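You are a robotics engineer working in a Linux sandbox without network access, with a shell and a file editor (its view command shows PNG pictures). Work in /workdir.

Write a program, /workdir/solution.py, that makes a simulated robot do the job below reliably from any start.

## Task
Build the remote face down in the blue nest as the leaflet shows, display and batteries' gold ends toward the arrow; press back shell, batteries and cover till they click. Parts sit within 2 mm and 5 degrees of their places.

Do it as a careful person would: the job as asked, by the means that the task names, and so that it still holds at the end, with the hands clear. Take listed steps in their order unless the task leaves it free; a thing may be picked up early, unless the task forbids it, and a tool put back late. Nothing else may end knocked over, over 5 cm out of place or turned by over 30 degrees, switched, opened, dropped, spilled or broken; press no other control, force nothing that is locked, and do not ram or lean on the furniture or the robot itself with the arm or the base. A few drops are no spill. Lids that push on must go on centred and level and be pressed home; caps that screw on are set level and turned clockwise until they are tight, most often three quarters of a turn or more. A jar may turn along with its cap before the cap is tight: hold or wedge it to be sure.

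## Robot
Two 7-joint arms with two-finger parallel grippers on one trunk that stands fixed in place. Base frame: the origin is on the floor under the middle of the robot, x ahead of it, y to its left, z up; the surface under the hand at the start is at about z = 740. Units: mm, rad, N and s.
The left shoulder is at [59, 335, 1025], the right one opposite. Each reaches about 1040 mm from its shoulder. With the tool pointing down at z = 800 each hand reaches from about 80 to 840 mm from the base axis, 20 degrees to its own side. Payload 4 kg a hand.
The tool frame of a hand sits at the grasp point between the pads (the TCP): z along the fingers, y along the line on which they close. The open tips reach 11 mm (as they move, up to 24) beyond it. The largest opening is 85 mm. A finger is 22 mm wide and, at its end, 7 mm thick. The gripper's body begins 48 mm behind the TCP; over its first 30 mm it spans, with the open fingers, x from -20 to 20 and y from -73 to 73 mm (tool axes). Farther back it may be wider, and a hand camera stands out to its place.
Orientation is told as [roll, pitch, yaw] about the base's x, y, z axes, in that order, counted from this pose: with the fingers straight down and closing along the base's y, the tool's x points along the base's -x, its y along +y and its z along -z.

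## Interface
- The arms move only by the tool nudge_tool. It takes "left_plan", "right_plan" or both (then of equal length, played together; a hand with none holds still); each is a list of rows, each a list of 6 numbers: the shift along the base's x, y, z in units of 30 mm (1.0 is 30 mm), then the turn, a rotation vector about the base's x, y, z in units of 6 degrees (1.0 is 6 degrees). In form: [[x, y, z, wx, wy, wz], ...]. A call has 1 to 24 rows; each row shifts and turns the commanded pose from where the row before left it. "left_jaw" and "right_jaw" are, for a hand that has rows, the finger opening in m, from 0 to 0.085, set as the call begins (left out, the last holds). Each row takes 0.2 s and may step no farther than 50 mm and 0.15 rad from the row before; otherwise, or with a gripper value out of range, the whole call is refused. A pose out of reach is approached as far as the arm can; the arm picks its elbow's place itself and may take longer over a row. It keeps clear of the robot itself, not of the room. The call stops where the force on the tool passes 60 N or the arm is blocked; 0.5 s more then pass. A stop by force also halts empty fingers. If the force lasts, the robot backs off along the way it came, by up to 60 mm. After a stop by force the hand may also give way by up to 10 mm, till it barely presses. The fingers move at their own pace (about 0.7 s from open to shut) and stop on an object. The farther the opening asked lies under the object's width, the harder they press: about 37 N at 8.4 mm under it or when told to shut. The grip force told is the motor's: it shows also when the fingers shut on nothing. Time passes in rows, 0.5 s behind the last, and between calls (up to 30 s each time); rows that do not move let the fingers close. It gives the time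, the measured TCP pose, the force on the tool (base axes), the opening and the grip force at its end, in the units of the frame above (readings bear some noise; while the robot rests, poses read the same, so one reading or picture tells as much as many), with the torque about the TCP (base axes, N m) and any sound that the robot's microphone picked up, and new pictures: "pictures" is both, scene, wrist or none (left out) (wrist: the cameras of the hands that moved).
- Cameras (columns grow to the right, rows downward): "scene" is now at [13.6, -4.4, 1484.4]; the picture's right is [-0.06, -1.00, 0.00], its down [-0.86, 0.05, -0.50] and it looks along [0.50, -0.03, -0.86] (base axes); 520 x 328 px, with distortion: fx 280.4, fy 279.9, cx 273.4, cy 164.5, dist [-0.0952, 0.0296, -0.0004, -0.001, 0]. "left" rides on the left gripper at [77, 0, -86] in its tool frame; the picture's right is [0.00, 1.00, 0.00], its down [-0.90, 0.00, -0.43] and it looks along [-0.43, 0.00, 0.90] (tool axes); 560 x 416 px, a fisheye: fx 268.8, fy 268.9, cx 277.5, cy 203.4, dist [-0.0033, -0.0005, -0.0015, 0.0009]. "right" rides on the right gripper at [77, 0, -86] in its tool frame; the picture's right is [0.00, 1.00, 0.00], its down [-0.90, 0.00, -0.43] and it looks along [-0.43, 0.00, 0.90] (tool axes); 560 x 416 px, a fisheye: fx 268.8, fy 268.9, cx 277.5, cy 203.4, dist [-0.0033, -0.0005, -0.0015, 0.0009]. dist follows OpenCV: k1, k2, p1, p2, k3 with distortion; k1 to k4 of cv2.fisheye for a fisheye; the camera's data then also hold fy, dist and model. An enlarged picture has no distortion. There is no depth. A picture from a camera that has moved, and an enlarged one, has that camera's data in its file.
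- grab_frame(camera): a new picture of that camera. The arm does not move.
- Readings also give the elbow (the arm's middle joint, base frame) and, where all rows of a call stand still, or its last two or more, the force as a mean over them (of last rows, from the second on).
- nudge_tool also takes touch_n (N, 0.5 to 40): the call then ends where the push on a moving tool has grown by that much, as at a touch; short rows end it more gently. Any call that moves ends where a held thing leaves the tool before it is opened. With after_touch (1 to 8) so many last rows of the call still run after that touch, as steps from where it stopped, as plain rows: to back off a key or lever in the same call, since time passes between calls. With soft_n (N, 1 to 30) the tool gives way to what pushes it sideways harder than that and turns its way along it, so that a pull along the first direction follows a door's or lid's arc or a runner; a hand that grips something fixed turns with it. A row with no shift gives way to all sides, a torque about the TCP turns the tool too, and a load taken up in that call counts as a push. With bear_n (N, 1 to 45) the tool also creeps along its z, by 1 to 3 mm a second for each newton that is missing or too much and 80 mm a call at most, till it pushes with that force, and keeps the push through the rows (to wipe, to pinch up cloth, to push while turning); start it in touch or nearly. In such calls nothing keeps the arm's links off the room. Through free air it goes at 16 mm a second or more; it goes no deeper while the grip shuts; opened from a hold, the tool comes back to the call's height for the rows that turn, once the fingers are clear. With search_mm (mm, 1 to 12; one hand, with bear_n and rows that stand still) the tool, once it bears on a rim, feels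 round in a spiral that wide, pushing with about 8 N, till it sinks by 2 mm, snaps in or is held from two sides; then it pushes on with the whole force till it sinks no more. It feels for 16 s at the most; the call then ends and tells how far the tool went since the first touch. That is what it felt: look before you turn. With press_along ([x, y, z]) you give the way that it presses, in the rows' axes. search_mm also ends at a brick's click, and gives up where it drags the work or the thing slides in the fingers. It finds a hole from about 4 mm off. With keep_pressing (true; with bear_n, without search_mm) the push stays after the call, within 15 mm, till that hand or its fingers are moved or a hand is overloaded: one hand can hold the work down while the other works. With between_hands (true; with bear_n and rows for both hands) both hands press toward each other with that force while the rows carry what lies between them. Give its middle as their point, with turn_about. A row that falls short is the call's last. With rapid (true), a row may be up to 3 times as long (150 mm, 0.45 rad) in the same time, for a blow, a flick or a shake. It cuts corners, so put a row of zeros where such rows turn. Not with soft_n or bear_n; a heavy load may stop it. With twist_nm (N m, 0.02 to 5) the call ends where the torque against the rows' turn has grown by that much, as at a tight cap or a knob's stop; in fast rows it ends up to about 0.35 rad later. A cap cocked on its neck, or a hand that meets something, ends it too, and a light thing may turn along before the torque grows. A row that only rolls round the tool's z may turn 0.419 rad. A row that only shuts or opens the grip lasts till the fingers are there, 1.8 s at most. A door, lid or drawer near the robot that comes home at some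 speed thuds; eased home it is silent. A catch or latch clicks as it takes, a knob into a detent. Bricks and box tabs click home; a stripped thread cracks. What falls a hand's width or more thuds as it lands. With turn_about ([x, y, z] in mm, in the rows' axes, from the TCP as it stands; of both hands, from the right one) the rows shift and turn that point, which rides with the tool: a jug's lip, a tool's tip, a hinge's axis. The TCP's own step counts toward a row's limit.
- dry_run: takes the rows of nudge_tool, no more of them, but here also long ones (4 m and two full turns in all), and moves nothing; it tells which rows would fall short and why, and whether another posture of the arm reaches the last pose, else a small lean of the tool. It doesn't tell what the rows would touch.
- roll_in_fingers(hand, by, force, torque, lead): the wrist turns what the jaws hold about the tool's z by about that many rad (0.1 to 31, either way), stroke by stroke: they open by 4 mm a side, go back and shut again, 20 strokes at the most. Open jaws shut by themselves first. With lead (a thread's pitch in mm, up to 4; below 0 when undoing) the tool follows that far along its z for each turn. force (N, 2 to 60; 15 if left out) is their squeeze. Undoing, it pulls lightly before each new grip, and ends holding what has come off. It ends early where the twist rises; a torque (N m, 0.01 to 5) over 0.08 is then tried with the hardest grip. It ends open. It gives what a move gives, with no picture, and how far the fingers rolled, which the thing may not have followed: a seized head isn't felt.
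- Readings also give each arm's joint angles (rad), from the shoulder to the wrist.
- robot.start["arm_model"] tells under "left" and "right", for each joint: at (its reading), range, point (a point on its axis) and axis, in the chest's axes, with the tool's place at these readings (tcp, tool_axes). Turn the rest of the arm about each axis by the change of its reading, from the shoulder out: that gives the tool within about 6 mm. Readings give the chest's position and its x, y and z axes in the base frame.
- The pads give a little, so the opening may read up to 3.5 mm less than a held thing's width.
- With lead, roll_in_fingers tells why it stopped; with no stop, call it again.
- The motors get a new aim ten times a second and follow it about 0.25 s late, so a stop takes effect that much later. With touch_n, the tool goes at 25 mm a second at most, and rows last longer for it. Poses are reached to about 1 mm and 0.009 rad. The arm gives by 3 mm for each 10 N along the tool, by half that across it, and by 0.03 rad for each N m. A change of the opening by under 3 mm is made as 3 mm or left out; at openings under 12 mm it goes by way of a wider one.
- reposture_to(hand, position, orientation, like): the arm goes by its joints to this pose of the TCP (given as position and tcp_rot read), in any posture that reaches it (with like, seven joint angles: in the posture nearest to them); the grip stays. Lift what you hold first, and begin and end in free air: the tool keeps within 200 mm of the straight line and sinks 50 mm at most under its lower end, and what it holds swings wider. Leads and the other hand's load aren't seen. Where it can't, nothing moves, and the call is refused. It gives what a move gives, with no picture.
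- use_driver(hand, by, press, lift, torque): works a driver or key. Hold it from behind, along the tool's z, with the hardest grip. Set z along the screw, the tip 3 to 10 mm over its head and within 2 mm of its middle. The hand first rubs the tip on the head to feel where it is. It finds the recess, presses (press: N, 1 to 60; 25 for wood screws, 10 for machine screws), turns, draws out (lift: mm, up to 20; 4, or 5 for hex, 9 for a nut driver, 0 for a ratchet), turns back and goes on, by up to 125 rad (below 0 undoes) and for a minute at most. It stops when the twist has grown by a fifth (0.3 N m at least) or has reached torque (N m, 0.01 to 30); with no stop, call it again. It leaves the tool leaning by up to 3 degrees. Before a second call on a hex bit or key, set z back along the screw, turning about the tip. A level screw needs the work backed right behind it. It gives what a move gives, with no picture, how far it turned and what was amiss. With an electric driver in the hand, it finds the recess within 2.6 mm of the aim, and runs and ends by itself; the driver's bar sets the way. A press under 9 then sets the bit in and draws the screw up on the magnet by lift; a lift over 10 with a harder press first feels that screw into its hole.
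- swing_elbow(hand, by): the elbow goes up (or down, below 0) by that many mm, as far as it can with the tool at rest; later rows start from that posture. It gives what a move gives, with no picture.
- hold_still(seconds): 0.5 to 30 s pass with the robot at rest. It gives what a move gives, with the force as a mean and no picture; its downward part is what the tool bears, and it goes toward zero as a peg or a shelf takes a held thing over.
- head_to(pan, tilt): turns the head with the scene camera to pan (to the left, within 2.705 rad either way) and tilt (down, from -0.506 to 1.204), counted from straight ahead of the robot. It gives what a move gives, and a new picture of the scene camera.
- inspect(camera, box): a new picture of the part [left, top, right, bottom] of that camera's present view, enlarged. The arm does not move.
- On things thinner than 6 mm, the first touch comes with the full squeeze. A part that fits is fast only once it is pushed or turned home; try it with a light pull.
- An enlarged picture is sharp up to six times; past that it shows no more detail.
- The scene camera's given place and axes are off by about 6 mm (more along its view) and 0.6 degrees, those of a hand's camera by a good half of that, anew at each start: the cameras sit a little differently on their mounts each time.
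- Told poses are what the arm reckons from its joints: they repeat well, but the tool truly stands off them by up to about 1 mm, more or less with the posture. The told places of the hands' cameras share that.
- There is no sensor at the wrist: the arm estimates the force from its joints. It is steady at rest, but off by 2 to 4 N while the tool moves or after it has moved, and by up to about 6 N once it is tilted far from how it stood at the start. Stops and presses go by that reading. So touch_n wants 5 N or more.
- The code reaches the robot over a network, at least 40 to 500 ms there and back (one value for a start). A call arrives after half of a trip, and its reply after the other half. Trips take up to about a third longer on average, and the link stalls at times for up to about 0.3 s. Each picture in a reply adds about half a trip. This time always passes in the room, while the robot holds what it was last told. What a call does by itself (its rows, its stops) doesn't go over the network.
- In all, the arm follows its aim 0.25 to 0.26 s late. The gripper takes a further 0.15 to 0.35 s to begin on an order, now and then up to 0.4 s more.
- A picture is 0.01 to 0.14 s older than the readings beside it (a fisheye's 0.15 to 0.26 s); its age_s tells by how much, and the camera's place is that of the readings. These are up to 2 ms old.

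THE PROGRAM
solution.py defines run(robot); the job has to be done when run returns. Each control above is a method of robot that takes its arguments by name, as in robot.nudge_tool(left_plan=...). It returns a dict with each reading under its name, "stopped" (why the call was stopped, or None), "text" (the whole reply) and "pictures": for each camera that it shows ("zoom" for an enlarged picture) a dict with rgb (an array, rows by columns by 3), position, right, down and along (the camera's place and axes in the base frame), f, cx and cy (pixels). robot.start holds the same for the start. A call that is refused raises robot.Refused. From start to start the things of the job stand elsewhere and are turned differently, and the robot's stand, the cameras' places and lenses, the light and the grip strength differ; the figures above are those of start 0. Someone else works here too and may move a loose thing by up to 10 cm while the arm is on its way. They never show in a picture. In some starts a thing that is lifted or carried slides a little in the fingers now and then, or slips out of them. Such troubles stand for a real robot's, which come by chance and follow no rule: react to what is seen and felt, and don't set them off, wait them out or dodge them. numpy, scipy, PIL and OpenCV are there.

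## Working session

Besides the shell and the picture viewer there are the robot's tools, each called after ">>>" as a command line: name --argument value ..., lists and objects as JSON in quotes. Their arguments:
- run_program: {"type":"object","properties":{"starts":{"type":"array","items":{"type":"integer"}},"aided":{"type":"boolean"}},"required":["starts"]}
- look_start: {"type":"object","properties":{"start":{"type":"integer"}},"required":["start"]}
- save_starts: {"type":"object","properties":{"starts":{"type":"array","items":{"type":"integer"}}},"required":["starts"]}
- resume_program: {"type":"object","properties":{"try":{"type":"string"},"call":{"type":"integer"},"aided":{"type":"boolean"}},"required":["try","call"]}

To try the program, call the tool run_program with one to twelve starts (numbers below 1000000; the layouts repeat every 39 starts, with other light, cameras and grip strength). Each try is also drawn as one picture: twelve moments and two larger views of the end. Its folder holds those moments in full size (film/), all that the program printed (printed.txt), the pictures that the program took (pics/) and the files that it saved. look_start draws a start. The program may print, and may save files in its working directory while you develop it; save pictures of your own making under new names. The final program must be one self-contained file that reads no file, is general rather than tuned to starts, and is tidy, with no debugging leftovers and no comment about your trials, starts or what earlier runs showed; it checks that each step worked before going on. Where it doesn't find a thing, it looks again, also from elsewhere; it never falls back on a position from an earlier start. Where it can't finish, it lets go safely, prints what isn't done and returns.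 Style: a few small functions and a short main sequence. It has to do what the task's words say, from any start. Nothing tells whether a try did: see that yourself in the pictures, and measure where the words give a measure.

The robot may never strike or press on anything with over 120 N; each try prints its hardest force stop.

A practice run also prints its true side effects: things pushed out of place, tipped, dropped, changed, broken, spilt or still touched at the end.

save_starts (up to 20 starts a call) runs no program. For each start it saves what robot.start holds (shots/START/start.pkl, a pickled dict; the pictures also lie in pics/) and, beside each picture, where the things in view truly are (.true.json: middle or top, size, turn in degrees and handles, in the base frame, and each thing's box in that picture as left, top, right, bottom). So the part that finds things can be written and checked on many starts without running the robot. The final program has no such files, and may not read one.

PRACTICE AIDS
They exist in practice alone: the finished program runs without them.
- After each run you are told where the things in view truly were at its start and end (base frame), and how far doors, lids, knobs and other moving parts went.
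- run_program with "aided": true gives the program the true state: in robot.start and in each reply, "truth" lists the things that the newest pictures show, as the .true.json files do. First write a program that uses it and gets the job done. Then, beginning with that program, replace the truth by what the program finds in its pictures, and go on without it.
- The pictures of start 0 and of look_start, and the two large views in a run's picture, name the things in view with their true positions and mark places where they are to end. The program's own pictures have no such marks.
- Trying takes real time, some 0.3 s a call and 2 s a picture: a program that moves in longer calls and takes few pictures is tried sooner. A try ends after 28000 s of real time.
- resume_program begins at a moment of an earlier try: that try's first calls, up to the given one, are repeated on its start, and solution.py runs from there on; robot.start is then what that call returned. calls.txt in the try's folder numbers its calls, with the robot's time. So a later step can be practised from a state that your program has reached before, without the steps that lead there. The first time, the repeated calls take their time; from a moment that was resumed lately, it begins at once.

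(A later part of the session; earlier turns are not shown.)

```bash
cd /workdir && cat src/3_arm.py src/9_debug.py; cat dev/resume.py dev/e_16.py dev/sum.sh lg.sh
```

```text
# ---------------------------------------------------------------- the arms

CRUISE = TABLE + 84     # of the TCP: what hangs from the fingers then clears all parts
MOUNT = pose(-77, 0, 86, 90, 0, 154.5)      # the camera, in the hand's frame
READY = (400, 270, 1020, 0.17), (430, 150, 1100, 1.6), (450, 300, 1150, 3.0), (330, 330, 1100, 0.5)    # yaw in rad
BULK = np.array([*product((-20, 20), (-73, 0, 73), [48]), *product((-100, -55), (-28, 28), (68, 105)),
                 *product((-42, 42), (-42, 42), (90, 150, 310))], float)


class Setback(Exception):
    """A step did not work; it may after another look."""


class Hopeless(Exception):
    """The job cannot be finished."""


def fingertips(width, opening):
    """Points on the ends of the fingers as they shut from an opening to a width, finger by finger."""
    profile = [(-11, 14), (-11, 3), (-10, 0.8), (-8, 0), (-4, 0), (0, 0), (4, 0), (8, 0), (10, 0.8), (11, 3), (11, 14)]
    ys = np.linspace(width / 2 + 0.5, opening / 2 + 7, 4)
    return np.array([(x, side * y, z - tip(width)) for side in (1, -1) for y in ys for x, z in profile])


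def sunk(points, T, boxes, margin=1.0):
    """How far the points would have to rise to clear the boxes of a thing at T; below 0 if they are clear."""
    x, y, z = carried(inv(T), points).T[:, :, None]
    x0, x1, y0, y1, top = boxes.T
    return np.where((x > x0 - margin) & (x < x1 + margin) & (y > y0 - margin) & (y < y1 + margin), top - z, -999).max()


def cruising(T):
    return raised(T, max(0.0, CRUISE - T[2, 3]))


class Arm:
    """One arm with its camera. aim is the pose that it was last told to take; awry, that it needs a new posture."""

    def __init__(self, robot, name):
        self.robot, self.name, self.side = robot, name, 1 if name == 'left' else -1
        self.shoulder = np.array([60.0, 330.0 * self.side, 1025.0])
        self.lens, self.camera_error = robot.start['pictures'][name], np.eye(4)
        self.clicks, self.awry = 0, False
        self.read(robot.start)
        self.aim = self.pose

    def read(self, reply):
        self.pose = pose(*reply[self.name + '_position'], *np.degrees(reply[self.name + '_tcp_rot'])[::-1])
        self.opening = reply[self.name + '_grip_width']
        self.clicks += 'snap' in reply['text'] or 'click' in reply['text']
        self.awry |= reply[self.name + '_joint angles'][5] < 0
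        return reply

    def wrist(self, T):
        return carried(T, [0, 0, 309.5]) - self.shoulder

    def twist(self, T):
        """The wrist's bearing from the shoulder, and the hand's turn from there within the last joint's range."""
        x, y, _ = self.wrist(T)
        bearing = np.degrees(np.arctan2(y, x))
        return bearing, (self.side * (six(T)[3] - bearing) + 18) % 360 - 18

    def reaches(self, T):
        return all(300 < norm(self.wrist(way)) < 724 for way in (T, cruising(T))) and 10 < self.twist(T)[1] < 315

    def elbow(self, T):
        """Where the elbow will be: it swings outward when the hand leans that way or is little twisted."""
        reach = norm(self.wrist(T))
        axis = self.wrist(T) / reach
        out = np.cross([0, 0, self.side], axis) / norm(axis[:2])
        up = np.cross(axis, out) * self.side
        swing = 0.35 * np.arctan2(T[:3, 2] @ out, T[:3, 2] @ up) + np.radians(21 - 0.18 * self.twist(T)[1])
        along = (421 ** 2 - 314 ** 2 + reach ** 2) / (2 * reach)
        radius = np.sqrt(421 ** 2 - along ** 2)
        return self.shoulder + along * axis + radius * (np.cos(swing) * up + np.sin(swing) * out)

    def bend(self, T):
        """By how much the hand points lower than the forearm. The wrist cannot be led through 0."""
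        forearm = self.shoulder + self.wrist(T) - self.elbow(T)
        left = np.cross([0, 0, 1], self.wrist(T)) / norm(self.wrist(T)[:2])
        return np.degrees(np.arctan2(np.cross(T[:3, 2], forearm) @ left, -T[:3, 2] @ forearm))

    def unwound(self, T):
        bearing, turn = self.twist(T)
        return np.r_[T[:3, 3], bearing + self.side * turn, six(T)[4:]]

    def distance(self, T):
        return norm(self.unwound(T) - self.unwound(self.aim))

    def unfold(self):
        """Takes a ready posture with the elbow up, from whatever posture the arm is in."""
        self.awry = False
        for x, y, z, yaw in READY:
            with suppress(self.robot.Refused):
                self.read(self.robot.reposture_to(
                    hand=self.name, position=[x, y * self.side, z], orientation=[0, 0, yaw * self.side],
                    like=[-0.2, 0.25, -0.6, 1.8, 0.15, 1.2, 2.7 - yaw]))
                break
        self.aim = self.pose

    def rows(self, goals, step):
        rows = []
        for here, there in zip([self.aim, *goals], goals):
            start = self.unwound(here)
            way = self.unwound(there) - start
            count = int(np.ceil(max(norm(way[:3]) / step, abs(way[3:]).sum() / 7.5, 0.1)))
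            poses = [pose(*start + np.round(way * i / count, 1)) for i in range(count + 1)]
            for a, b in zip(poses, poses[1:]):
                turn = Rotation.from_matrix(b[:3, :3] @ a[:3, :3].T).as_rotvec(degrees=True)
                rows.append([*(b[:3, 3] - a[:3, 3]) / 30, *turn / 6])
        return rows

    def move(self, *goals, opening=None, step=40.0, rest=0, **settings):
        """Goes through the goals in straight lines. Gives the last reply."""
        rows = self.rows(goals, step) + [[0.0] * 6] * rest
        if opening is not None:
            settings[self.name + '_jaw'] = float(np.clip(opening, 0, 85)) / 1000
        for first in range(0, len(rows), 24):
            reply = self.read(self.robot.nudge_tool(**{self.name + '_plan': rows[first:first + 24]}, **settings))
            if reply['stopped']:
                break
        aim = goals[-1] if goals else self.aim
        off = six(inv(aim) @ self.pose)
        feeling = 'touch_n' in settings
        if reply['stopped'] or not feeling and (norm(off[:3]) > 4 or norm(off[3:]) > 2):
            self.aim = self.pose
        else:
            self.aim = aim if feeling else aim @ pose(*off / 2)
        if not feeling and (reply['stopped'] or norm(off[:3]) > 15 or norm(off[3:]) > 10):
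            self.awry |= not reply['stopped']
            raise Setback(f'the {self.name} arm did not get through: {reply["stopped"]}')
        return reply

    def look(self, target, size):
        """An enlarged picture of a patch round the target."""
        x, y, z = carried(inv(self.pose @ MOUNT), target)
        aside = max(np.hypot(x, y), 1e-6)
        radius = self.lens['f'] * np.arctan2(aside, z)
        middle = np.array([self.lens['cx'], self.lens['cy']]) + radius * np.array([x, y]) / aside
        half = np.clip(self.lens['f'] * np.arctan(size / 2 / np.hypot(aside, z)), 47, 165)
        middle = np.clip(middle, half, np.array(self.lens['rgb'].shape[1::-1]) - half)
        reply = self.robot.inspect(camera=self.name, box=[int(v) for v in (*middle - half, *middle + half)])
        return View(reply['pictures']['zoom'], self)


# ================= DEBUG (not part of the final program)
import pickle, traceback, time as _time, sys as _sys
np.set_printoptions(suppress=True, linewidth=220, precision=2)
import io
_out, _print = io.StringIO(), print
def print(*a): _print(*a, file=_out)
LOG, TAG, B, MOVES = [], ['start'], [None], []
def _rel(T):
    b = B[0]
    return six(inv(b.nest) @ T).round(1) if b and b.nest is not None and T is not None else None
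_read = Arm.read
def _read2(self, reply):
    self.reply = reply
    return _read(self, reply)
Arm.read = _read2
_look = Arm.look
def _look2(self, target, size):
    v = _look(self, target, size)
    v.index = len(LOG)
    LOG.append(dict(rgb=v.rgb, f=v.focal, cx=v.centre[0], cy=v.centre[1], position=v.told[:3, 3], right=v.told[:3, 0], down=v.told[:3, 1], along=v.told[:3, 2],
                    tag=' '.join(TAG[-2:]), hand=self.name, H=v.hand, jaw=v.opening, truth=self.reply.get('truth'), fits=[], cal=self.camera_error))
    return v
Arm.look = _look2
_move = Arm.move
def _move2(self, *g, **k):
    try:
        return _move(self, *g, **k)
    finally:
        r = self.reply; h = self.name
        MOVES.append((h, self.pose, r[h + '_elbow'], r[h + '_joint angles'], B[0].nest if B[0] else None))
        heard = [l for l in r['text'].split('\n') if 'heard' in l]
        if r['stopped'] or heard or 'touch_n' in k or 'bear_n' in k or (not g and 'opening' in k) or (g and norm(g[-1][:3, 3] - self.pose[:3, 3]) > 2):
            print(f"      mv {h[0]} t{r['time']:.0f}", _rel(self.pose), 'miss', (self.pose[:3, 3] - g[-1][:3, 3]).round(1) if g else '', 'F', r[h + '_wrist_force'], 'w', r[h + '_grip_width'], r[h + '_finger_force'], (r['stopped'] or '')[:90 if 'search_mm' not in k else 400], heard or '', r['text'][:300].replace(chr(10), '|') if 'bear_n' in k else '')
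Arm.move = _move2

_rep = Arm.unfold
def _rep2(self):
    _rep(self); print('      unfold', self.name, six(self.pose).round(), self.reply[self.name + '_joint angles'], self.reply['stopped'])
Arm.unfold = _rep2
_fit = fit
NAMES = {id(v): k for k, v in list(globals().items()) if isinstance(v, Shape)}
NAMES.update({id(v): NAMES[id(k)] for k, v in IN_PLACE.items()})
def fit(views, shape, guess, *a, **k):
    T, q = _fit(views, shape, guess, *a, **k)
    who = _sys._getframe(1).f_code.co_name
    if who == 'measure_grip': NAMES[id(shape)] = NAMES[id(B[0].held[0].shape)]
    if who not in ('<genexpr>', '<listcomp>', 'candidates', 'calibrate', 'best_fit'): _note(who, views, shape, guess, T, q)
    return T, q
def _note(who, views, shape, guess, T, q):
    for v in views:
        if hasattr(v, 'index'): LOG[v.index]['fits'].append((who, NAMES.get(id(shape)), T, q, guess))
    print(f"      fit {who} {NAMES.get(id(shape))} {[getattr(v, 'index', -1) for v in views]} q{q:.2f}", _rel(T), 'd', six(inv(guess) @ T).round(1))
_best_fit = best_fit
def best_fit(views, shape, guess, *a):
    T, q = _best_fit(views, shape, guess, *a)
    _note(_sys._getframe(1).f_code.co_name, views, shape, guess, T, q)
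    return T, q
def _wrap(name):
    f = globals()[name]
    def g(*a, **k):
        part = next((x for x in a if isinstance(x, Part)), None)
        if isinstance(a[0], Bench): B[0] = a[0]
        gr = next((x for x in a if isinstance(x, Grasp)), None)
        if name in ('push_out', 'brace'): print('      caught', six(a[-1]).round(1), 'host', _rel(a[1].pose))
        print('  ' * (len(TAG) - 1) + name, part.name if part else '', (gr.arm.name, six(gr.hand).round(1), gr.width, round(gr.cost, 1)) if gr else '')
        TAG.append(name + (' ' + part.name.split()[0] if part else ''))
        try:
            return f(*a, **k)
        finally:
            TAG.pop()
            b = B[0]
            if name == 'locate' and part.pose is not None:
                off = b.offset(part, part.pose)
                print('      =>', part.name, NAMES[id(part.shape)], _rel(part.pose), ('off %s' % off.round(1)) if norm(off[:2]) < 30 else '')
            if name == 'take_stock' and b.nest is not None:
                print('nest', six(b.nest), 'leaflet', _rel(b.leaflet), [six(arm.camera_error) for arm in b.arms])
                for p in b.parts: print('   ', p.name, NAMES[id(p.shape)], _rel(p.pose))
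    globals()[name] = g
for _n in ('take_stock', 'measure_nest', 'survey', 'locate', 'pick', 'insert', 'set_aside', 'press', 'stand_up', 'slide', 'untangle', 'work_loose', 'brace', 'push_out'):
    if _n in globals(): _wrap(_n)
_run = run
def run(robot):
    try:
        _run(robot)
    except Exception:
        traceback.print_exc(file=_out)
    finally:
        for z in LOG: z['rgb'] = cv2.imencode('.jpg', np.ascontiguousarray(z['rgb']), [1, 97])[1]
        pickle.dump(LOG, open('log.pkl', 'wb'))
        pickle.dump(MOVES, open('moves.pkl', 'wb'))
        b = B[0]
        if b: pickle.dump(dict(nest=b.nest, leaflet=b.leaflet, cal=[a.camera_error for a in b.arms], parts=[(NAMES[id(p.shape)], p.pose) for p in b.parts]), open('state.pkl', 'wb'))
        print('cpu', round(_time.process_time()), 'MB', __import__('resource').getrusage(0).ru_maxrss // 1024, 'pictures', len(LOG), 'done', [p.name for p in b.parts if p.done] if b else None)
        open('dbg.txt', 'w').write(_out.getvalue())
        _print(_out.getvalue().splitlines()[-2][:60])
# appended after the debug build: RUN, SETUP(bench) must be defined before
import re
_init = Arm.__init__
def _init2(self, robot, name):
    start = robot.hold_still(seconds=0.5); start['pictures'] = robot.grab_frame(camera=name)['pictures']
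    class R: pass
    R.start = start
    _init(self, R, name); self.robot = robot
Arm.__init__ = _init2
def take_stock(b, shift):
    B[0] = b
    st = pickle.load(open(f'/workdir/runs/{RUN}/state.pkl', 'rb')); txt = open(f'/workdir/runs/{RUN}/dbg.txt').read()
    b.nest = b.shell = st['nest']; b.leaflet = st['leaflet']
    for a, c in zip(b.arms, st['cal']): a.camera_error = c
    for p in b.parts:
        m = re.search(r'^    ' + p.name + r' (\w+) \[(.*?)\]', txt, re.M)
        if m: p.shape = globals()[m[1]]; p.pose = b.nest @ pose(*map(float, m[2].split()))
    print('nest', six(b.nest), 'leaflet', _rel(b.leaflet))
    SETUP(b)
RUN='052_start16'
def SETUP(b):
    st = pickle.load(open(f'/workdir/runs/{RUN}/state.pkl', 'rb'))
    for p,(n,T) in zip(b.parts,st['parts']): p.pose=T
    b.parts[0].done=True
#!/bin/sh
# sum.sh RUNPREFIX : setbacks and unusual steps per start
for d in /workdir/runs/$1_start*; do
  echo "== ${d##*/}: $(grep -E '^(The remote|Not in|Traceback)' $d/dbg.txt | cut -c1-50) | $(tail -n1 $d/dbg.txt | cut -d' ' -f1-6) | minq $(grep -oE 'fit (pick|measure_grip) [A-Z_]+ \[[0-9]+\] q[0-9.]+' $d/dbg.txt | awk '{print $5, $2, $3}' | sort | head -1)"
  grep -E "^ *(Setback|Giving|set_aside|coax|stand_up|untangle|survey|press|pick)" $d/dbg.txt | sed -E "s/^ +//; s/\('(l|r)[a-z]+'.*, \(?(np.float64\()?(-?[0-9.]+)\)*$/\1\3/; s/stopped in row [0-9]+ \((left|right) hand\): /!/; s/; the commanded.*//; s/the (left|right) arm did not get through: /\1 /; s/^pick ([a-z]+).* ([lr][-0-9.]+)$/\1:\2/; s/^(press|set_aside|coax|stand_up|untangle) ([a-z]+).*/\1(\2)/; s/Setback: (.*)/<\1>/; s/ +$//" | tail -n +2 | tr '\n' ' ' | cut -c1-${2:-700}; echo
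done
#!/bin/sh
# lg.sh RUN from-pattern nlines : compact log
awk -v p="$2" '$0~p{f=1} f' runs/$1/dbg.txt | grep -vE "fit (check|drift|follow)" | sed -E 's/ +/ /g; s/\[ /[/g; s/np.float64//; s/array//; s/stopped in row [0-9]+ \((left|right) hand\): /!/; s/the force on the tool changed.*/touch/' | cut -c1-${4:-150} | head -${3:-40}
```

```bash
cd /workdir && cat src/1_shapes.py
```

```text
"""Builds the remote control in the blue nest, in the order of the leaflet.

Lengths are in mm, angles in degrees, poses are 4 x 4 matrices in the base frame. A part's frame has x toward the
end that goes to the arrow, z up and its origin in the middle of its underside. A hand's frame sits at the TCP, with
z up along the gripper, y along the closing line and the camera toward -x.
"""
from collections import Counter
from contextlib import suppress
from dataclasses import dataclass, field, replace
from functools import cached_property
from itertools import product

import cv2
import numpy as np
from numpy.linalg import inv, norm
from scipy.spatial.transform import Rotation

TABLE = 740.0
GAP = 72.7              # from the middle of the nest to the middle of the gap between it and a tray
LEAFLET_SLOPE = 0.51    # it leans back by that much for each mm of its height

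# ---------------------------------------------------------------- poses


def pose(x=0.0, y=0.0, z=0.0, yaw=0.0, pitch=0.0, roll=0.0):
    T = np.eye(4)
    T[:3, :3] = Rotation.from_euler('xyz', [roll, pitch, yaw], degrees=True).as_matrix()
    T[:3, 3] = x, y, z
    return T


def six(T):
    """The arguments of pose() that give T."""
    return np.r_[T[:3, 3], Rotation.from_matrix(T[:3, :3]).as_euler('xyz', degrees=True)[::-1]]


def carried(T, points):
    return np.asarray(points, float) @ T[:3, :3].T + T[:3, 3]


def raised(T, by):
    return pose(z=by) @ T


def level(T):
    return pose(*T[:2, 3], 0, six(T)[3])


def tilt(T):
    return np.degrees(np.arccos(np.clip(T[2, 2], -1, 1)))


def tip(opening):
    """How far the fingertips reach below the TCP."""
    return 57.5 * np.cos(np.arcsin((opening - 11) / 115)) - 33.0


# ---------------------------------------------------------------- the parts, as seen from above
# An edge sample is x, y, lower z, upper z, the outward normal's x and y, and how the inside differs from the outside.
ANY, LIGHT, DARK, RED, GREEN, GOLD = range(6)
CONTRASTS = np.array([(0, 0, 0), (1, 1, 1), (-1, -1, -1), (3, -3, 0), (-3, 3, 0), (1.5, 1.5, -3)]) / 3


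def line(a, b, low, high, shade, step=3.0):
    a, b = np.array(a, float), np.array(b, float)
    count = max(1, round(norm(b - a) / step))
    dx, dy = (b - a) / norm(b - a)
    return [(*(a + (b - a) * (i + 0.5) / count), low, high, dy, -dx, shade) for i in range(count)]


def rect(x0, x1, y0, y1, low, high, shade, corner=0.7, step=3.0):
    (x0, x1), (y0, y1) = sorted((x0, x1)), sorted((y0, y1))
    cx, cy = min(corner, (x1 - x0) / 4), min(corner, (y1 - y0) / 4)
    sides = (((x0 + cx, y0), (x1 - cx, y0)), ((x1, y0 + cy), (x1, y1 - cy)),
             ((x1 - cx, y1), (x0 + cx, y1)), ((x0, y1 - cy), (x0, y0 + cy)))
    return [s for a, b in sides if norm(np.subtract(a, b)) > 1.5 for s in line(a, b, low, high, shade, step)]


def disc(x, y, radius, low, high, shade, count=8):
    turns = np.arange(count) * 2 * np.pi / count
    return [(x + radius * c, y + radius * s, low, high, c, s, shade) for c, s in zip(np.cos(turns), np.sin(turns))]


def hole(samples):
    return [(x, y, low, high, -nx, -ny, shade) for x, y, low, high, nx, ny, shade in samples]


def spots(xs, ys, z):
    return [(x, y, z) for x, y in product(xs, ys)]


def nest_edges():
    found = rect(-94.6, 94.6, -44.7, 44.7, -12, -2.7, ANY, 3, 4)
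    for a, b, c in (((87.3, -8.5), (94, 0), (87.3, 8.5)), ((11.8, -43.2), (41, -37), (11.8, -30.8))):
        found += line(a, b, -2, -2, GOLD, 2) + line(b, c, -2, -2, GOLD, 2) + line(c, a, -2, -2, GOLD, 2)
    return found


def front_edges():
    found = rect(-76.55, 76.55, -25.3, 25.3, 0, 4.6, LIGHT, 6, 4)
    keys = [(26.83, 64.15, -15.2, 15.2), (5.03, 18.11, -6.54, 6.54)]
    for side in (1, -1):
        keys += [(5.03, 18.11, 10.87 * side, 19.46 * side), (-8.3, -1.5, 1.2 * side, 16.75 * side)]
    keys += [(x - 3.2, x + 3.2, y - 5.47, y + 5.47) for x in (-18.39, -29.19, -39.99) for y in (-12.76, 0, 12.76)]
    return found + [s for key in keys for s in hole(rect(*key, 2, 2, LIGHT, 1, 4))]


def keypad_edges():
    rows = [(24.7, (-15.18, 0, 15.18)), (8.2, (-9, 9))] + [(x, (-12.78, 0, 12.78)) for x in (-5.3, -16.1, -26.9)]
    dots = [s for x, ys in rows for y in ys for s in disc(x, y, 1.93, 6, 6, DARK)]
    return dots + rect(-33.3, 33.7, -21.25, 21.25, 4, 6, ANY, 4)


def component_edges(step):
    found = rect(23.54, 35.66, -6.06, 6.06, 1.2, 2.7, ANY, 1, step) + disc(4.56, 0, 4, 1.2, 12.1, ANY, 16 // step)
    return found + [s for side in (1, -1) for s in rect(-56.7, -49.6, 9 * side, 15 * side, 1.3, 1.3, ANY, 0.7, step)]


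def display_edges(frame, foil):
    return (rect(-22, 22, -19, 19, 2, 4.5, frame, 2) + rect(-13.95, 19.15, -16, 16, 4.5, 4.5, foil, 1, 2)
            + rect(-21, -15.95, -15, 15, 4.5, 4.5, RED, 0.7, 2))


def board_edges():
    holes = [s for side in (1, -1) for s in hole(disc(-62.4, 12.9 * side, 1.95, 0, 1.2, ANY))]
    return rect(-69.5, 65.45, -21.45, 21.45, 0, 1.2, ANY, 1) + component_edges(2) + holes


def back_edges():
    found = [(x, y, 0, 16.2 if x > -10 else 10.4, *rest) for x, y, _, _, *rest in
             rect(-76.5, 76.5, -25.3, 25.3, 0, 0, LIGHT, 6, 4)]
    for side in (1, -1):
        found += hole(rect(-68.66, -23.28, 6.28 * side, 17.66 * side, 10.6, 10.6, LIGHT, 3, 4))
    found += rect(-63.45, -62.15, -4.16, 4.16, 10.6, 10.6, DARK, 0.5, 2)
    found += rect(-29.99, -28.69, -4.16, 4.16, 10.6, 10.6, DARK, 0.5, 2)
    found += rect(-33.5, -25.18, -0.65, 0.65, 10.6, 10.6, DARK, 0.5, 2)
    return found + rect(12.1, 48, -16, 16, 16.8, 16.8, ANY, 1, 4)


def window_edges(half, height, bevel):
    """Its edges are rounded, so its outline runs a little inside its corners."""
    found, face, end = [], half - 0.27, half - 1
    for side in (1, -1):
        found += line((face * side, -8 * side), (face * side, 8 * side), 0.27, height - 0.27, RED, 1.5)
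        found += line((end * side, 9 * side), (-end * side, 9 * side), bevel, height - bevel, RED, half / 8)
    return found


def battery_edges():
    found = []
    for a, b, shade in ((-21, -8, GREEN), (6, 9.5, GREEN), (11.5, 18.5, GOLD)):
        found += line((a, -5.2), (b, -5.2), 0, 0, shade, 1.2) + line((b, 5.2), (a, 5.2), 0, 0, shade, 1.2)
    for turn in np.radians(np.linspace(-50, 50, 9)):
        y, z = 5.2 * np.sin(turn), 5.2 * np.cos(turn)
        found += [(11.15, y, z, z, -1, 0, GOLD), (20.7, y, z, z, 1, 0, GOLD), (-21.2, y, z, z, -1, 0, GREEN)]
    return found


def both_sides(*boxes):
    return [box for x0, x1, y0, y1, top in boxes for box in ((x0, x1, y0, y1, top), (x0, x1, -y1, -y0, top))]


def across(width, xs, yaws=(0, 180)):
    return [(x, 0.0, yaw, width) for x, yaw in product(xs, yaws)]


def endwise(length, ys):
    return [(0, y, yaw, length) for y, yaw in product(ys, (90, -90))]


@dataclass(eq=False)
class Shape:
    """size: half length, half width, height. colours: points on it by the colour that they have.
    grips: x, y, yaw and width. hold: from the best to the highest level of the fingertips in a grip.
    boxes: its bulk, each from x to x, from y to y and up to a top.
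    sway and bob: how far from level, and from the height at which it is thought to be, it is likely to lie.
    hollow: how far other things may reach into it from below. least: the score from which a sighting counts.
    twin: it looks and fits the same after half a turn. rolls: it is a cylinder about x, with its origin on the axis."""
    size: tuple
    edges: list
    colours: dict = field(default_factory=dict)
    grips: list = ()
    hold: tuple = (0, 0)
    boxes: list = ()
    sway: float = 10.0
    bob: float = 5.0
    hollow: float = 0.0
    least: float = 0.42
    twin: bool = False
    rolls: bool = False

    def __post_init__(self):
        length, width, height = self.size
        self.edges = np.array(self.edges, float)
        self.boxes = np.array(self.boxes if len(self.boxes) else [(-length, length, -width, width, height)], float)
        self.underside = np.array(spots(*(np.linspace(-half, half, 3 + int(half / 2)) for half in (length, width)),
                                        -height if self.rolls else 0))


NEST = Shape(
    (94.6, 44.7, 4), nest_edges(),
    {'blue': spots(range(-80, 81, 20), (-30, 0, 30), -2), 'gold': [(90, 0, -2), (17, -37, -2), (24, -37, -2)]},
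    boxes=both_sides((-94.6, 94.6, 0, 44.7, -2), (-73, 73, 21.6, 25.2, 0), (78, 85.6, 10.7, 19.2, 4),
                     (-85.6, -78, 10.7, 19.2, 4), (49, 66.8, 26.8, 34.4, 4), (-66.8, -49, 26.8, 34.4, 4)))
FRONT = Shape(
    (76.55, 25.3, 4.6), front_edges(),
    {'white': spots((-70, -62, -54, 22, 70), (-17, 0, 17), 2) + spots((35, 55), (-20, 20), 2)},
    across(50.6, (0, -12, 12, -24, 24, -36, 36, -55, 55)), (0.3, 1.1),
    both_sides((-76.5, 76.5, 0, 25.3, 2), (-76.5, 76.5, 23.6, 25.3, 4.6), (-76.5, -74.8, 0, 25.3, 4.6),
               (69, 76.5, 0, 25.3, 4.6), (44, 54, 21.7, 23.6, 8.4), (-61, -51, 21.7, 23.6, 8.4),
               (-66, -60.5, 10, 16, 8.4)))
RIM = Shape(FRONT.size, rect(-76.55, 76.55, -25.3, 25.3, 0, 4.6, LIGHT, 6, 2))
DISPLAY = Shape(
    (22, 19, 4.5), display_edges(ANY, ANY), {'orange': spots([-18.5], range(-12, 13, 4), 4.5)},
    across(38, (-14, -10, 0, 10)) + endwise(44, [0]), (0.3, 1.3))
KEYPAD = Shape(
    (33.5, 21.25, 6), keypad_edges(), {'grey': spots((-21.5, -10.7, 1.5, 16), (-16, -6, 6, 16), 6)},
    across(42.5, (0, -10, 10, -20, 20)) + endwise(67, (0, -10, 10)), (0.7, 2.3))
WINDOW = Shape(
    (2, 9, 11), window_edges(2, 11, 0), {'red': spots([0], range(-6, 7, 3), 11)},
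    across(18, [0]), (5.5, 7.5), sway=1.5, twin=True)
FALLEN_WINDOW = Shape(
    (5.5, 9, 4), window_edges(5.5, 4, 0.8), {'red': spots((-3, 3), (-6, 0, 6), 3)},
    [(2.5, 0, 0, 18), (-2.5, 0, 180, 18)], (0.2, 0.8), sway=1.5, twin=True)
WINDOWS = WINDOW, FALLEN_WINDOW
BOARD = Shape(
    (69.5, 21.45, 1.2), board_edges(), {'green': spots((-42, -28, -14, 16, 44, 58), (-16, 8, 16), 1.2)},
    across(8, [4.56], range(0, 360, 20)), (4.5, 7.5),
    [(-69.5, 69, -21.45, 21.45, 1.2), (0.5, 8.6, -4, 4, 12.1), (23.5, 35.7, -6, 6, 2.7)])
BACK = Shape(
    (76.5, 25.3, 16.8), back_edges(),
    {'white': spots((-3, 6, 55, 68), (-16, 0, 16), 16.8) + spots((-72, -55, -40, -18), [0], 10.6)},
    across(50.6, (6, -6, 18, -18, 30, -30)), (3, 6.5),
    [(-76.5, 76.5, -25.3, 25.3, 10.6), (-12.8, 76.5, -25.3, 25.3, 16.8)], hollow=4)
BATTERY = Shape(
    (22.25, 5.25, 5.25), battery_edges(), {'gold': spots((15, 19), [0], 2), 'green': spots((-16, -4, 8), [0], 2)},
    across(10.5, (0, -12, 12, -18.5, 18.5)), (-3, -1.2), sway=2, rolls=True)
COVER = Shape(
    (31.3, 25.05, 6.2), rect(-31.3, 31.3, -25.05, 25.05, 0, 5.6, LIGHT, 6, 2),
    {'white': spots((-25, -8, 8, 25), (-19, 0, 19), 6.2),
     'other': spots((-38, 38), (-15, 0, 15), 3) + spots((-20, 0, 20), (-32, 32), 3)},
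    across(50.1, (0, -10, 10, -18, 18)) + endwise(62.6, (0, -12, 12)), (0.5, 2.3), hollow=4, least=0.7, twin=True)

# In their seats these parts look different, as their outlines run close to their neighbours'.
IN_PLACE = {
    DISPLAY: replace(DISPLAY, edges=display_edges(DARK, LIGHT), bob=2, sway=3),
    WINDOW: replace(WINDOW, edges=rect(-1.9, 1.9, -8.9, 8.9, 11, 11, ANY, 1, 0.8), bob=0.3),
    BOARD: replace(BOARD, edges=component_edges(1)),
    COVER: replace(COVER, edges=rect(-31.3, 31.3, -25.05, 25.05, 5.6, 5.6, LIGHT, 6, 2),
                   colours={}, bob=1, sway=1, least=0.42)}

# What is fixed round the nest, in its frame: table, trays, screw tabs, battery cradles, rests, bin and walls.
FIXTURES = np.array(
    [*NEST.boxes, (-900, 900, -900, 900, -12)]
    + both_sides((-94.6, 94.6, 100.7, 331, -8), (-11, 11, 45, 67, -7), (-11, 11, 79, 101, -7), (-11, 11, 329, 353, -7))
    + [(-54, -42, y + side - 1.2, y + side + 1.2, 4.7) for y in (-215.7, -290.7) for side in (-6.9, 6.9)]
    + [(-65.5, 65.5, 111, 159, 0), (-80, -20, 197, 233, 0), (33, 67, 202, 228, 0), (-55, 55, 281, 307, 0),
       (24.5, 75.5, -240, -190, 0), (44, 56, -298.5, -285.5, 0), (155, 400, 380, 560, 125)]
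    + both_sides((-900, 900, 612, 900, 900)))
```

```bash
cd /workdir && cat src/2_vision.py
```

```text
# ---------------------------------------------------------------- seeing


def soft(value, low, high):
    return np.clip((value - low) / (high - low), 0, 1)


def sample(image, pixels):
    return cv2.remap(image, pixels.astype(np.float32), None, cv2.INTER_LINEAR, borderMode=cv2.BORDER_REPLICATE)


class View:
    """An enlarged picture, with the camera that took it and, for a hand's camera, the arm."""

    def __init__(self, picture, arm=None):
        self.arm, self.rgb = arm, picture['rgb']
        self.focal, self.centre = picture['f'], np.array([picture['cx'], picture['cy']])
        self.told = camera_pose(picture)
        self.smooth = cv2.GaussianBlur(self.rgb.astype(np.float32) + 8, (0, 0), 1.0)
        self.light = np.log(self.smooth)
        self.clear = np.pad(np.ones(np.subtract(self.rgb.shape[:2], 10), np.uint8), 5)
        if arm:
            self.hand, self.opening = arm.pose, arm.opening

    @property
    def camera(self):
        return self.told @ self.arm.camera_error if self.arm else self.told

    def pixels(self, points):
        seen = carried(inv(self.camera), points)
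        return self.centre + self.focal * seen[..., :2] / np.maximum(seen[..., 2:], 1)

    def shows(self, points):
        """Which points lie in the picture and not behind the gripper or a blanked thing."""
        column, row = np.moveaxis(self.pixels(points).clip(0, np.array(self.clear.shape[::-1]) - 1).astype(int), -1, 0)
        clear = self.clear[row, column] > 0
        if self.arm:
            eye = carried(inv(self.hand), self.camera[:3, 3])
            ray = carried(inv(self.hand), points) - eye
            for x in (-12, 12):
                share = (x - eye[0]) / np.maximum(ray[..., 0], 1e-3)
                gap, z = self.opening / 2 - abs(eye[1] + share * ray[..., 1]), eye[2] + share * ray[..., 2]
                between = (gap > np.where(z > 15, min(8, self.opening / 8), 0.7)) & (z < 42)
                clear &= (share > 1) | (z < -tip(self.opening) - 1) | between
        return clear

    def blank(self, shape, T):
        """Leaves out what lies behind a thing from now on."""
        length, width, height = np.add(shape.size, 1)
        corners = product((-length, length), (-width, width), (shape.underside[0, 2], height))
        cv2.fillConvexPoly(self.clear, cv2.convexHull(self.pixels(carried(T, list(corners))).astype(np.int32)), 0)

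    @cached_property
    def tints(self):
        """Red and blue against green, and lightness, all counted from the table's."""
        red, green, blue = np.moveaxis(self.light, 2, 0)
        tints = np.dstack([red - green, blue - green, (red + green + blue) / 3])
        table = tints[(abs(tints[..., 0] + 0.18) < 0.1) & (abs(tints[..., 1] + 0.1) < 0.07)]
        return tints - (np.median(table, 0) if len(table) > 3000 else [-0.18, -0.1, np.median(tints[..., 2])])


def camera_pose(picture):
    left, _, right = np.linalg.svd(np.column_stack([picture['right'], picture['down'], picture['along']]))
    T = pose(*picture['position'])
    T[:3, :3] = left @ right
    return T


def colour_share(tints, colour):
    """From 0 to 1, how surely the tints are of that colour."""
    red, blue, light = np.moveaxis(tints, -1, 0)
    tests = {
        'other': lambda: 1 - tests['white'](),
        'white': lambda: soft(np.hypot(red - 0.15, blue - 0.1), 0.11, 0.06) * soft(light, -0.3, 0.1),
        'grey': lambda: soft(np.hypot(red - 0.09, blue - 0.16), 0.1, 0.05) * soft(light, -0.3, -0.05),
        'blue': lambda: soft(blue - red, 0.25, 0.45) * soft(blue, 0.2, 0.3),
        'green': lambda: soft(red + blue, -0.05, -0.25) * soft(red, 0.1, 0),
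        'gold': lambda: soft(red - blue, 0.4, 0.7) * soft(2 * red + 1.6 * blue, 0.1, -0.1),
        'orange': lambda: soft(red - blue, 0.3, 0.55) * soft(red, 0.3, 0.4) * soft(2 * red + 1.6 * blue, 0, 0.2),
        'red': lambda: soft(red, 0.3, 0.55) * soft(blue, -0.1, 0.05)}
    return tests[colour]().astype(np.float32)


def outline(shape, T, eye):
    """The edge samples as they stand out for an eye: points and tangents in the part's frame, and shades.
    Where a side shows as so thin a strip that its two edges cannot be told apart, they are left out."""
    eye = carried(inv(T), eye)
    roll = pose(roll=np.degrees(np.arctan2(-eye[1], eye[2])) if shape.rolls else 0)[:3, :3]
    eye = eye @ roll
    x, y, low, high, nx, ny, shade = shape.edges.T
    strip = (nx * (eye[0] - x) + ny * (eye[1] - y)) * (high - low) / eye[2]
    plain = (strip < 0.3) | (strip > 1.1) | (shade >= RED)
    points, tangents = np.c_[x, y, np.where(strip > 0, low, high)], np.c_[-ny, nx, 0 * nx]
    return points[plain] @ roll.T, tangents[plain] @ roll.T, shade[plain].astype(int)


def peak(curves, merit):
    """For each curve, the place and height of its summit of most merit; the height is 0 where it has none."""
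    before, here, after = curves[:, :-2], curves[:, 1:-1], curves[:, 2:]
    merit = merit[:, 1:-1] * (here >= before) * (here >= after)
    best = np.arange(len(curves)), merit.argmax(1)
    before, here, after = before[best], here[best], after[best]
    fraction = np.clip((before - after) / np.minimum(before - 2 * here + after, -1e-6) / 2, -0.5, 0.5)
    return best[1] + 1 + fraction, here * (merit[best] > 0)


def match(view, shape, T, reach):
    """Seeks each edge sample within reach of where T puts it. Gives the samples in view, the pixels at which they
    were found, their normals per mm and how clear they were."""
    points, tangents, shade = outline(shape, T, view.camera[:3, 3])
    shown = view.shows(carried(T, points))
    if shown.sum() < 3:
        return np.zeros((0, 3)), np.zeros((0, 2)), np.zeros((0, 2)), np.zeros(0)
    points, tangents, shade = points[shown], tangents[shown], shade[shown]
    pixels = view.pixels(carried(T, points))
    along = view.pixels(carried(T, points + tangents)) - pixels
    along /= norm(along, axis=1, keepdims=True)
    inward = np.c_[along[:, 1], -along[:, 0]]
    scale = view.focal / carried(inv(view.camera) @ T, points)[:, 2].clip(20)
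    span = int(reach * np.median(scale)) + 4
    steps = np.arange(-span, span + 1)
    tracks = pixels[:, None] + inward[:, None] * steps[:, None]
    profile = sum(sample(view.smooth, tracks + aside * along[:, None]) for aside in (-1.5, 0, 1.5)) / 3
    slope = np.gradient(np.log(profile), axis=1)
    strength = np.where(shade[:, None] == ANY, norm(slope, axis=2) / 1.5, (slope * CONTRASTS[shade, None]).sum(2))
    rough, height = peak(strength, np.sqrt(strength.clip(0, 0.15)) * np.exp(-(steps / span) ** 2))
    steep = norm(np.gradient(profile, axis=1), axis=2)
    near = (abs(steps + span - rough[:, None]) < 0.7 * scale[:, None] + 1) * steep
    fine, found = peak(steep, near)
    shift = np.where(found > 0, fine, rough) - span
    return points, pixels + inward * shift[:, None], inward / scale[:, None], soft(height, 0.008, 0.03)


def misses(view, T, matched):
    """By how many mm the samples miss the edges that were found."""
    points, pixels, normals, _ = matched
    return ((view.pixels(carried(T, points)) - pixels) * normals).sum(1)


def solve(errors, weights, start, doubt, slack):
    """Least squares that ignores errors far beyond slack, with a pull of the unknowns toward 0 within doubt."""
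    x, doubt = np.array(start, float), np.array(doubt, float)
    now = errors(x)
    slopes = np.column_stack([(errors(x + step) - now) / 0.01 for step in np.eye(len(x)) * 0.01])
    for widen in (4, 2, 1, 1):
        trusted = slopes.T * (weights / (1 + (now / slack / widen) ** 2) / (slack + 0.25) ** 2)
        step = -np.linalg.solve(trusted @ slopes + np.diag(doubt ** -2.0), trusted @ now + x / doubt ** 2)
        x, now = x + step, now + slopes @ step
    return x


def fit(views, shape, guess, reaches, doubt, shift=(0, 0)):
    """The pose that lays the shape's edges on those in the views, and the share of them that then agree."""
    x = np.r_[shift, 0, 0, 0, 0]
    for reach in reaches:
        matches = [match(view, shape, guess @ pose(*x), reach) for view in views]

        def errors(x):
            T = guess @ pose(*x)
            return np.concatenate([misses(view, T, matched) for view, matched in zip(views, matches)])
        weights = np.concatenate([matched[3] for matched in matches])
        x = solve(errors, weights, x, doubt, reach / 3)
    agree = weights * soft(abs(errors(x)), 0.7, 0.35)
    return guess @ pose(*x), agree.sum() / max(len(agree), len(shape.edges) / 2)


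def best_fit(views, shape, guess, doubt):
    """The best of several fits round the guess, since a single one may catch on a neighbouring edge."""
    fits = [fit(views, shape, guess, (1.2, 0.7, 0.5), doubt, shift) for shift in product((0, 1.3, -1.3), repeat=2)]
    return max(fits + [fit(views, shape, guess, (4, 3, 2, 1.2, 0.7, 0.5), doubt)], key=lambda found: found[1])


def calibrate(arm, views, nest):
    """Finds how the hand's camera sits on its mount from several views of the nest. Gives the nest's pose."""
    def sighting(view):
        fits = [fit([view], NEST, nest, (10, 6, 3, 1.5, 0.8), (15, 15, 8, 5, 1, 1), shift)
                for shift in product((0, 11, -11), repeat=2)]
        return max(fits, key=lambda found: found[1])[0]

    def errors(x):
        arm.camera_error, T = pose(*x[:6]), nest @ pose(x[6], x[7], 0, x[8])
        return np.concatenate([misses(view, T, matched) for view, matched in zip(views, matches)])
    x, seen = np.zeros(9), [sighting(view) for view in views]
    for reach, slack in ((0.8, 3), (1.5, 1.5), (0.8, 0.8), (0.5, 0.5)):
        matches = [match(view, NEST, T, reach) for view, T in zip(views, seen)]
        weights = np.concatenate([matched[3] for matched in matches])
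        x = solve(errors, weights, x, (4, 4, 4, 0.5, 0.5, 0.5, 20, 20, 9), slack)
        arm.camera_error, seen = pose(*x[:6]), [nest @ pose(x[6], x[7], 0, x[8])] * len(views)
    if min(fit([view], NEST, seen[0], (1.2, 0.5), (1, 1, 1, 0.3, 0.1, 0.1))[1] for view in views) < 0.35:
        raise Setback(f'the views of the {arm.name} camera do not agree')
    return seen[0]


def colour_score(views, shape, T):
    """How well the colours at T are those of the shape."""
    scores = []
    for colour, points in shape.colours.items():
        points = carried(T, points)
        shares = [colour_share(sample(view.tints, view.pixels(points)[None])[0], colour)[view.shows(points)]
                  for view in views]
        scores.append(max(share.sum() / len(points) for share in shares))
    return np.prod(scores)


class Plan:
    """A view redrawn from straight above at 1 mm a pixel, with how strongly edges run in each of 16 directions."""
    HALF, LEVEL = 330, TABLE + 11

    def __init__(self, view, allowed):
        self.view = view
        ray = view.camera[:3, :3] @ [*(np.array(view.rgb.shape[1::-1]) / 2 - view.centre) / view.focal, 1]
        self.corner = (view.camera[:3, 3] + ray * (self.LEVEL - view.camera[2, 3]) / ray[2])[:2] - self.HALF
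        cells = np.moveaxis(np.mgrid[:2 * self.HALF, :2 * self.HALF], 0, 2)
        points = np.dstack([cells + self.corner, np.full(cells.shape[:2], self.LEVEL)])
        pixels, self.shown = view.pixels(points), view.shows(points)
        self.allowed = self.shown & allowed(view.camera[:3, 3], points)
        self.tints = sample(view.tints, pixels)
        light = sample(view.light, pixels)
        slope = np.stack([cv2.Sobel(light, -1, 0, 1), cv2.Sobel(light, -1, 1, 0)], -1) / 8
        steepest = np.take_along_axis(slope, norm(slope, axis=3).argmax(2)[..., None, None], 2)[:, :, 0]
        self.edges = np.stack([self.directions(slope.mean(2), False), self.directions(steepest, True)])

    def directions(self, slope, either_way):
        size = norm(slope, axis=2)
        clear, layers = soft(size, 0.015, 0.06) * self.shown, []
        for turn in np.arange(16) * np.pi / 8:
            facing = -(slope @ np.float32([np.cos(turn), np.sin(turn)])) / (size + 1e-6)
            layer = clear * soft(abs(facing) if either_way else facing, 0.8, 0.96)
            layers.append(cv2.GaussianBlur(cv2.dilate(np.uint8(255 * layer), np.ones((3, 3))), (0, 0), 1.0))
        return np.stack(layers)

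    def search(self, shape, count=3):
        """The likeliest level poses of the shape, with their scores."""
        size = 2 * self.HALF
        shares = {colour: cv2.blur(colour_share(self.tints, colour) * self.allowed, (3, 3)) for colour in shape.colours}
        main, anchor = next(iter(shape.colours.items()))
        anchor = np.mean(anchor, 0)[:2]
        blot = max(3, int(np.ptp(shape.colours[main], axis=0).min(initial=99, where=[True, True, False])))
        cells = 2 * np.argwhere(cv2.blur(shares[main], (blot, blot))[::2, ::2] > 0.3)
        if not len(cells):
            return []
        cells = cells[::1 + len(cells) // 8000] @ [size, 1]
        edges = shape.edges[::1 + len(shape.edges) // 100]
        yaws = np.arange(0, 180 if shape.twin else 360, np.clip(250 / max(shape.size[:2]), 4, 10))
        scores = np.zeros((len(yaws), len(cells)))
        for score, yaw in zip(scores, yaws):
            turn = pose(yaw=yaw)[:2, :2]

            def taken(image, points, layers=0):
                offsets = np.round((points[:, :2] - anchor) @ turn.T).astype(int) @ [size, 1] + layers * size * size
                return image.ravel().take(cells[:, None] + offsets, mode='clip').mean(1)
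            facing = np.degrees(np.arctan2(edges[:, 5], edges[:, 4])) + yaw + 180 * (edges[:, 6] == DARK)
            layers = np.round(facing / 22.5).astype(int) % 16 + 16 * ~np.isin(edges[:, 6], (LIGHT, DARK))
            score += taken(self.edges, edges, layers) / 255
            score += sum(taken(shares[c], np.array(p)) for c, p in shape.colours.items()) / len(shares) / 2
        found = []
        for _ in range(count):
            i, j = np.unravel_index(scores.argmax(), scores.shape)
            at = pose(*(self.corner + divmod(cells[j], size)), self.LEVEL - shape.edges[:, 3].mean(), yaws[i])
            found.append((scores[i, j], at @ pose(*-anchor)))
            near = np.hypot(cells // size - cells[j] // size, cells % size - cells[j] % size) < 12
            scores[np.ix_(abs((yaws - yaws[i] + 180) % 360 - 180) < 30, near)] = 0
        return found


def candidates(plans, shape):
    """Poses at which the plans' views may show the shape, with their scores, the best first."""
    views, found = [plan.view for plan in plans], []
    hits = sorted(((score, T, plan.view) for plan in plans for score, T in plan.search(shape)), key=lambda hit: -hit[0])
    for _, T, view in hits[:12]:
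        ray = T[:3, 3] - view.camera[:3, 3]
        near = [v for v in views if v.shows(carried(T, shape.edges[:, :3])).mean() > 0.5] or [view]
        guesses = [pose(*ray * (TABLE + height - T[2, 3]) / ray[2]) @ T for height in (1, 7, 13, 19)]
        fits = [fit(near, shape, guess, (4, 3, 2, 1.2, 0.7), (5, 5, 4, 8, shape.sway, shape.sway)) for guess in guesses]
        T, agreement = max(fits, key=lambda fitted: fitted[1])
        if TABLE - 6 < T[2, 3] < TABLE + 42 and tilt(T) < 40:
            found.append((agreement * (0.3 + 0.7 * colour_score(near, shape, T)), T))
    return sorted(found, key=lambda candidate: -candidate[0])
```

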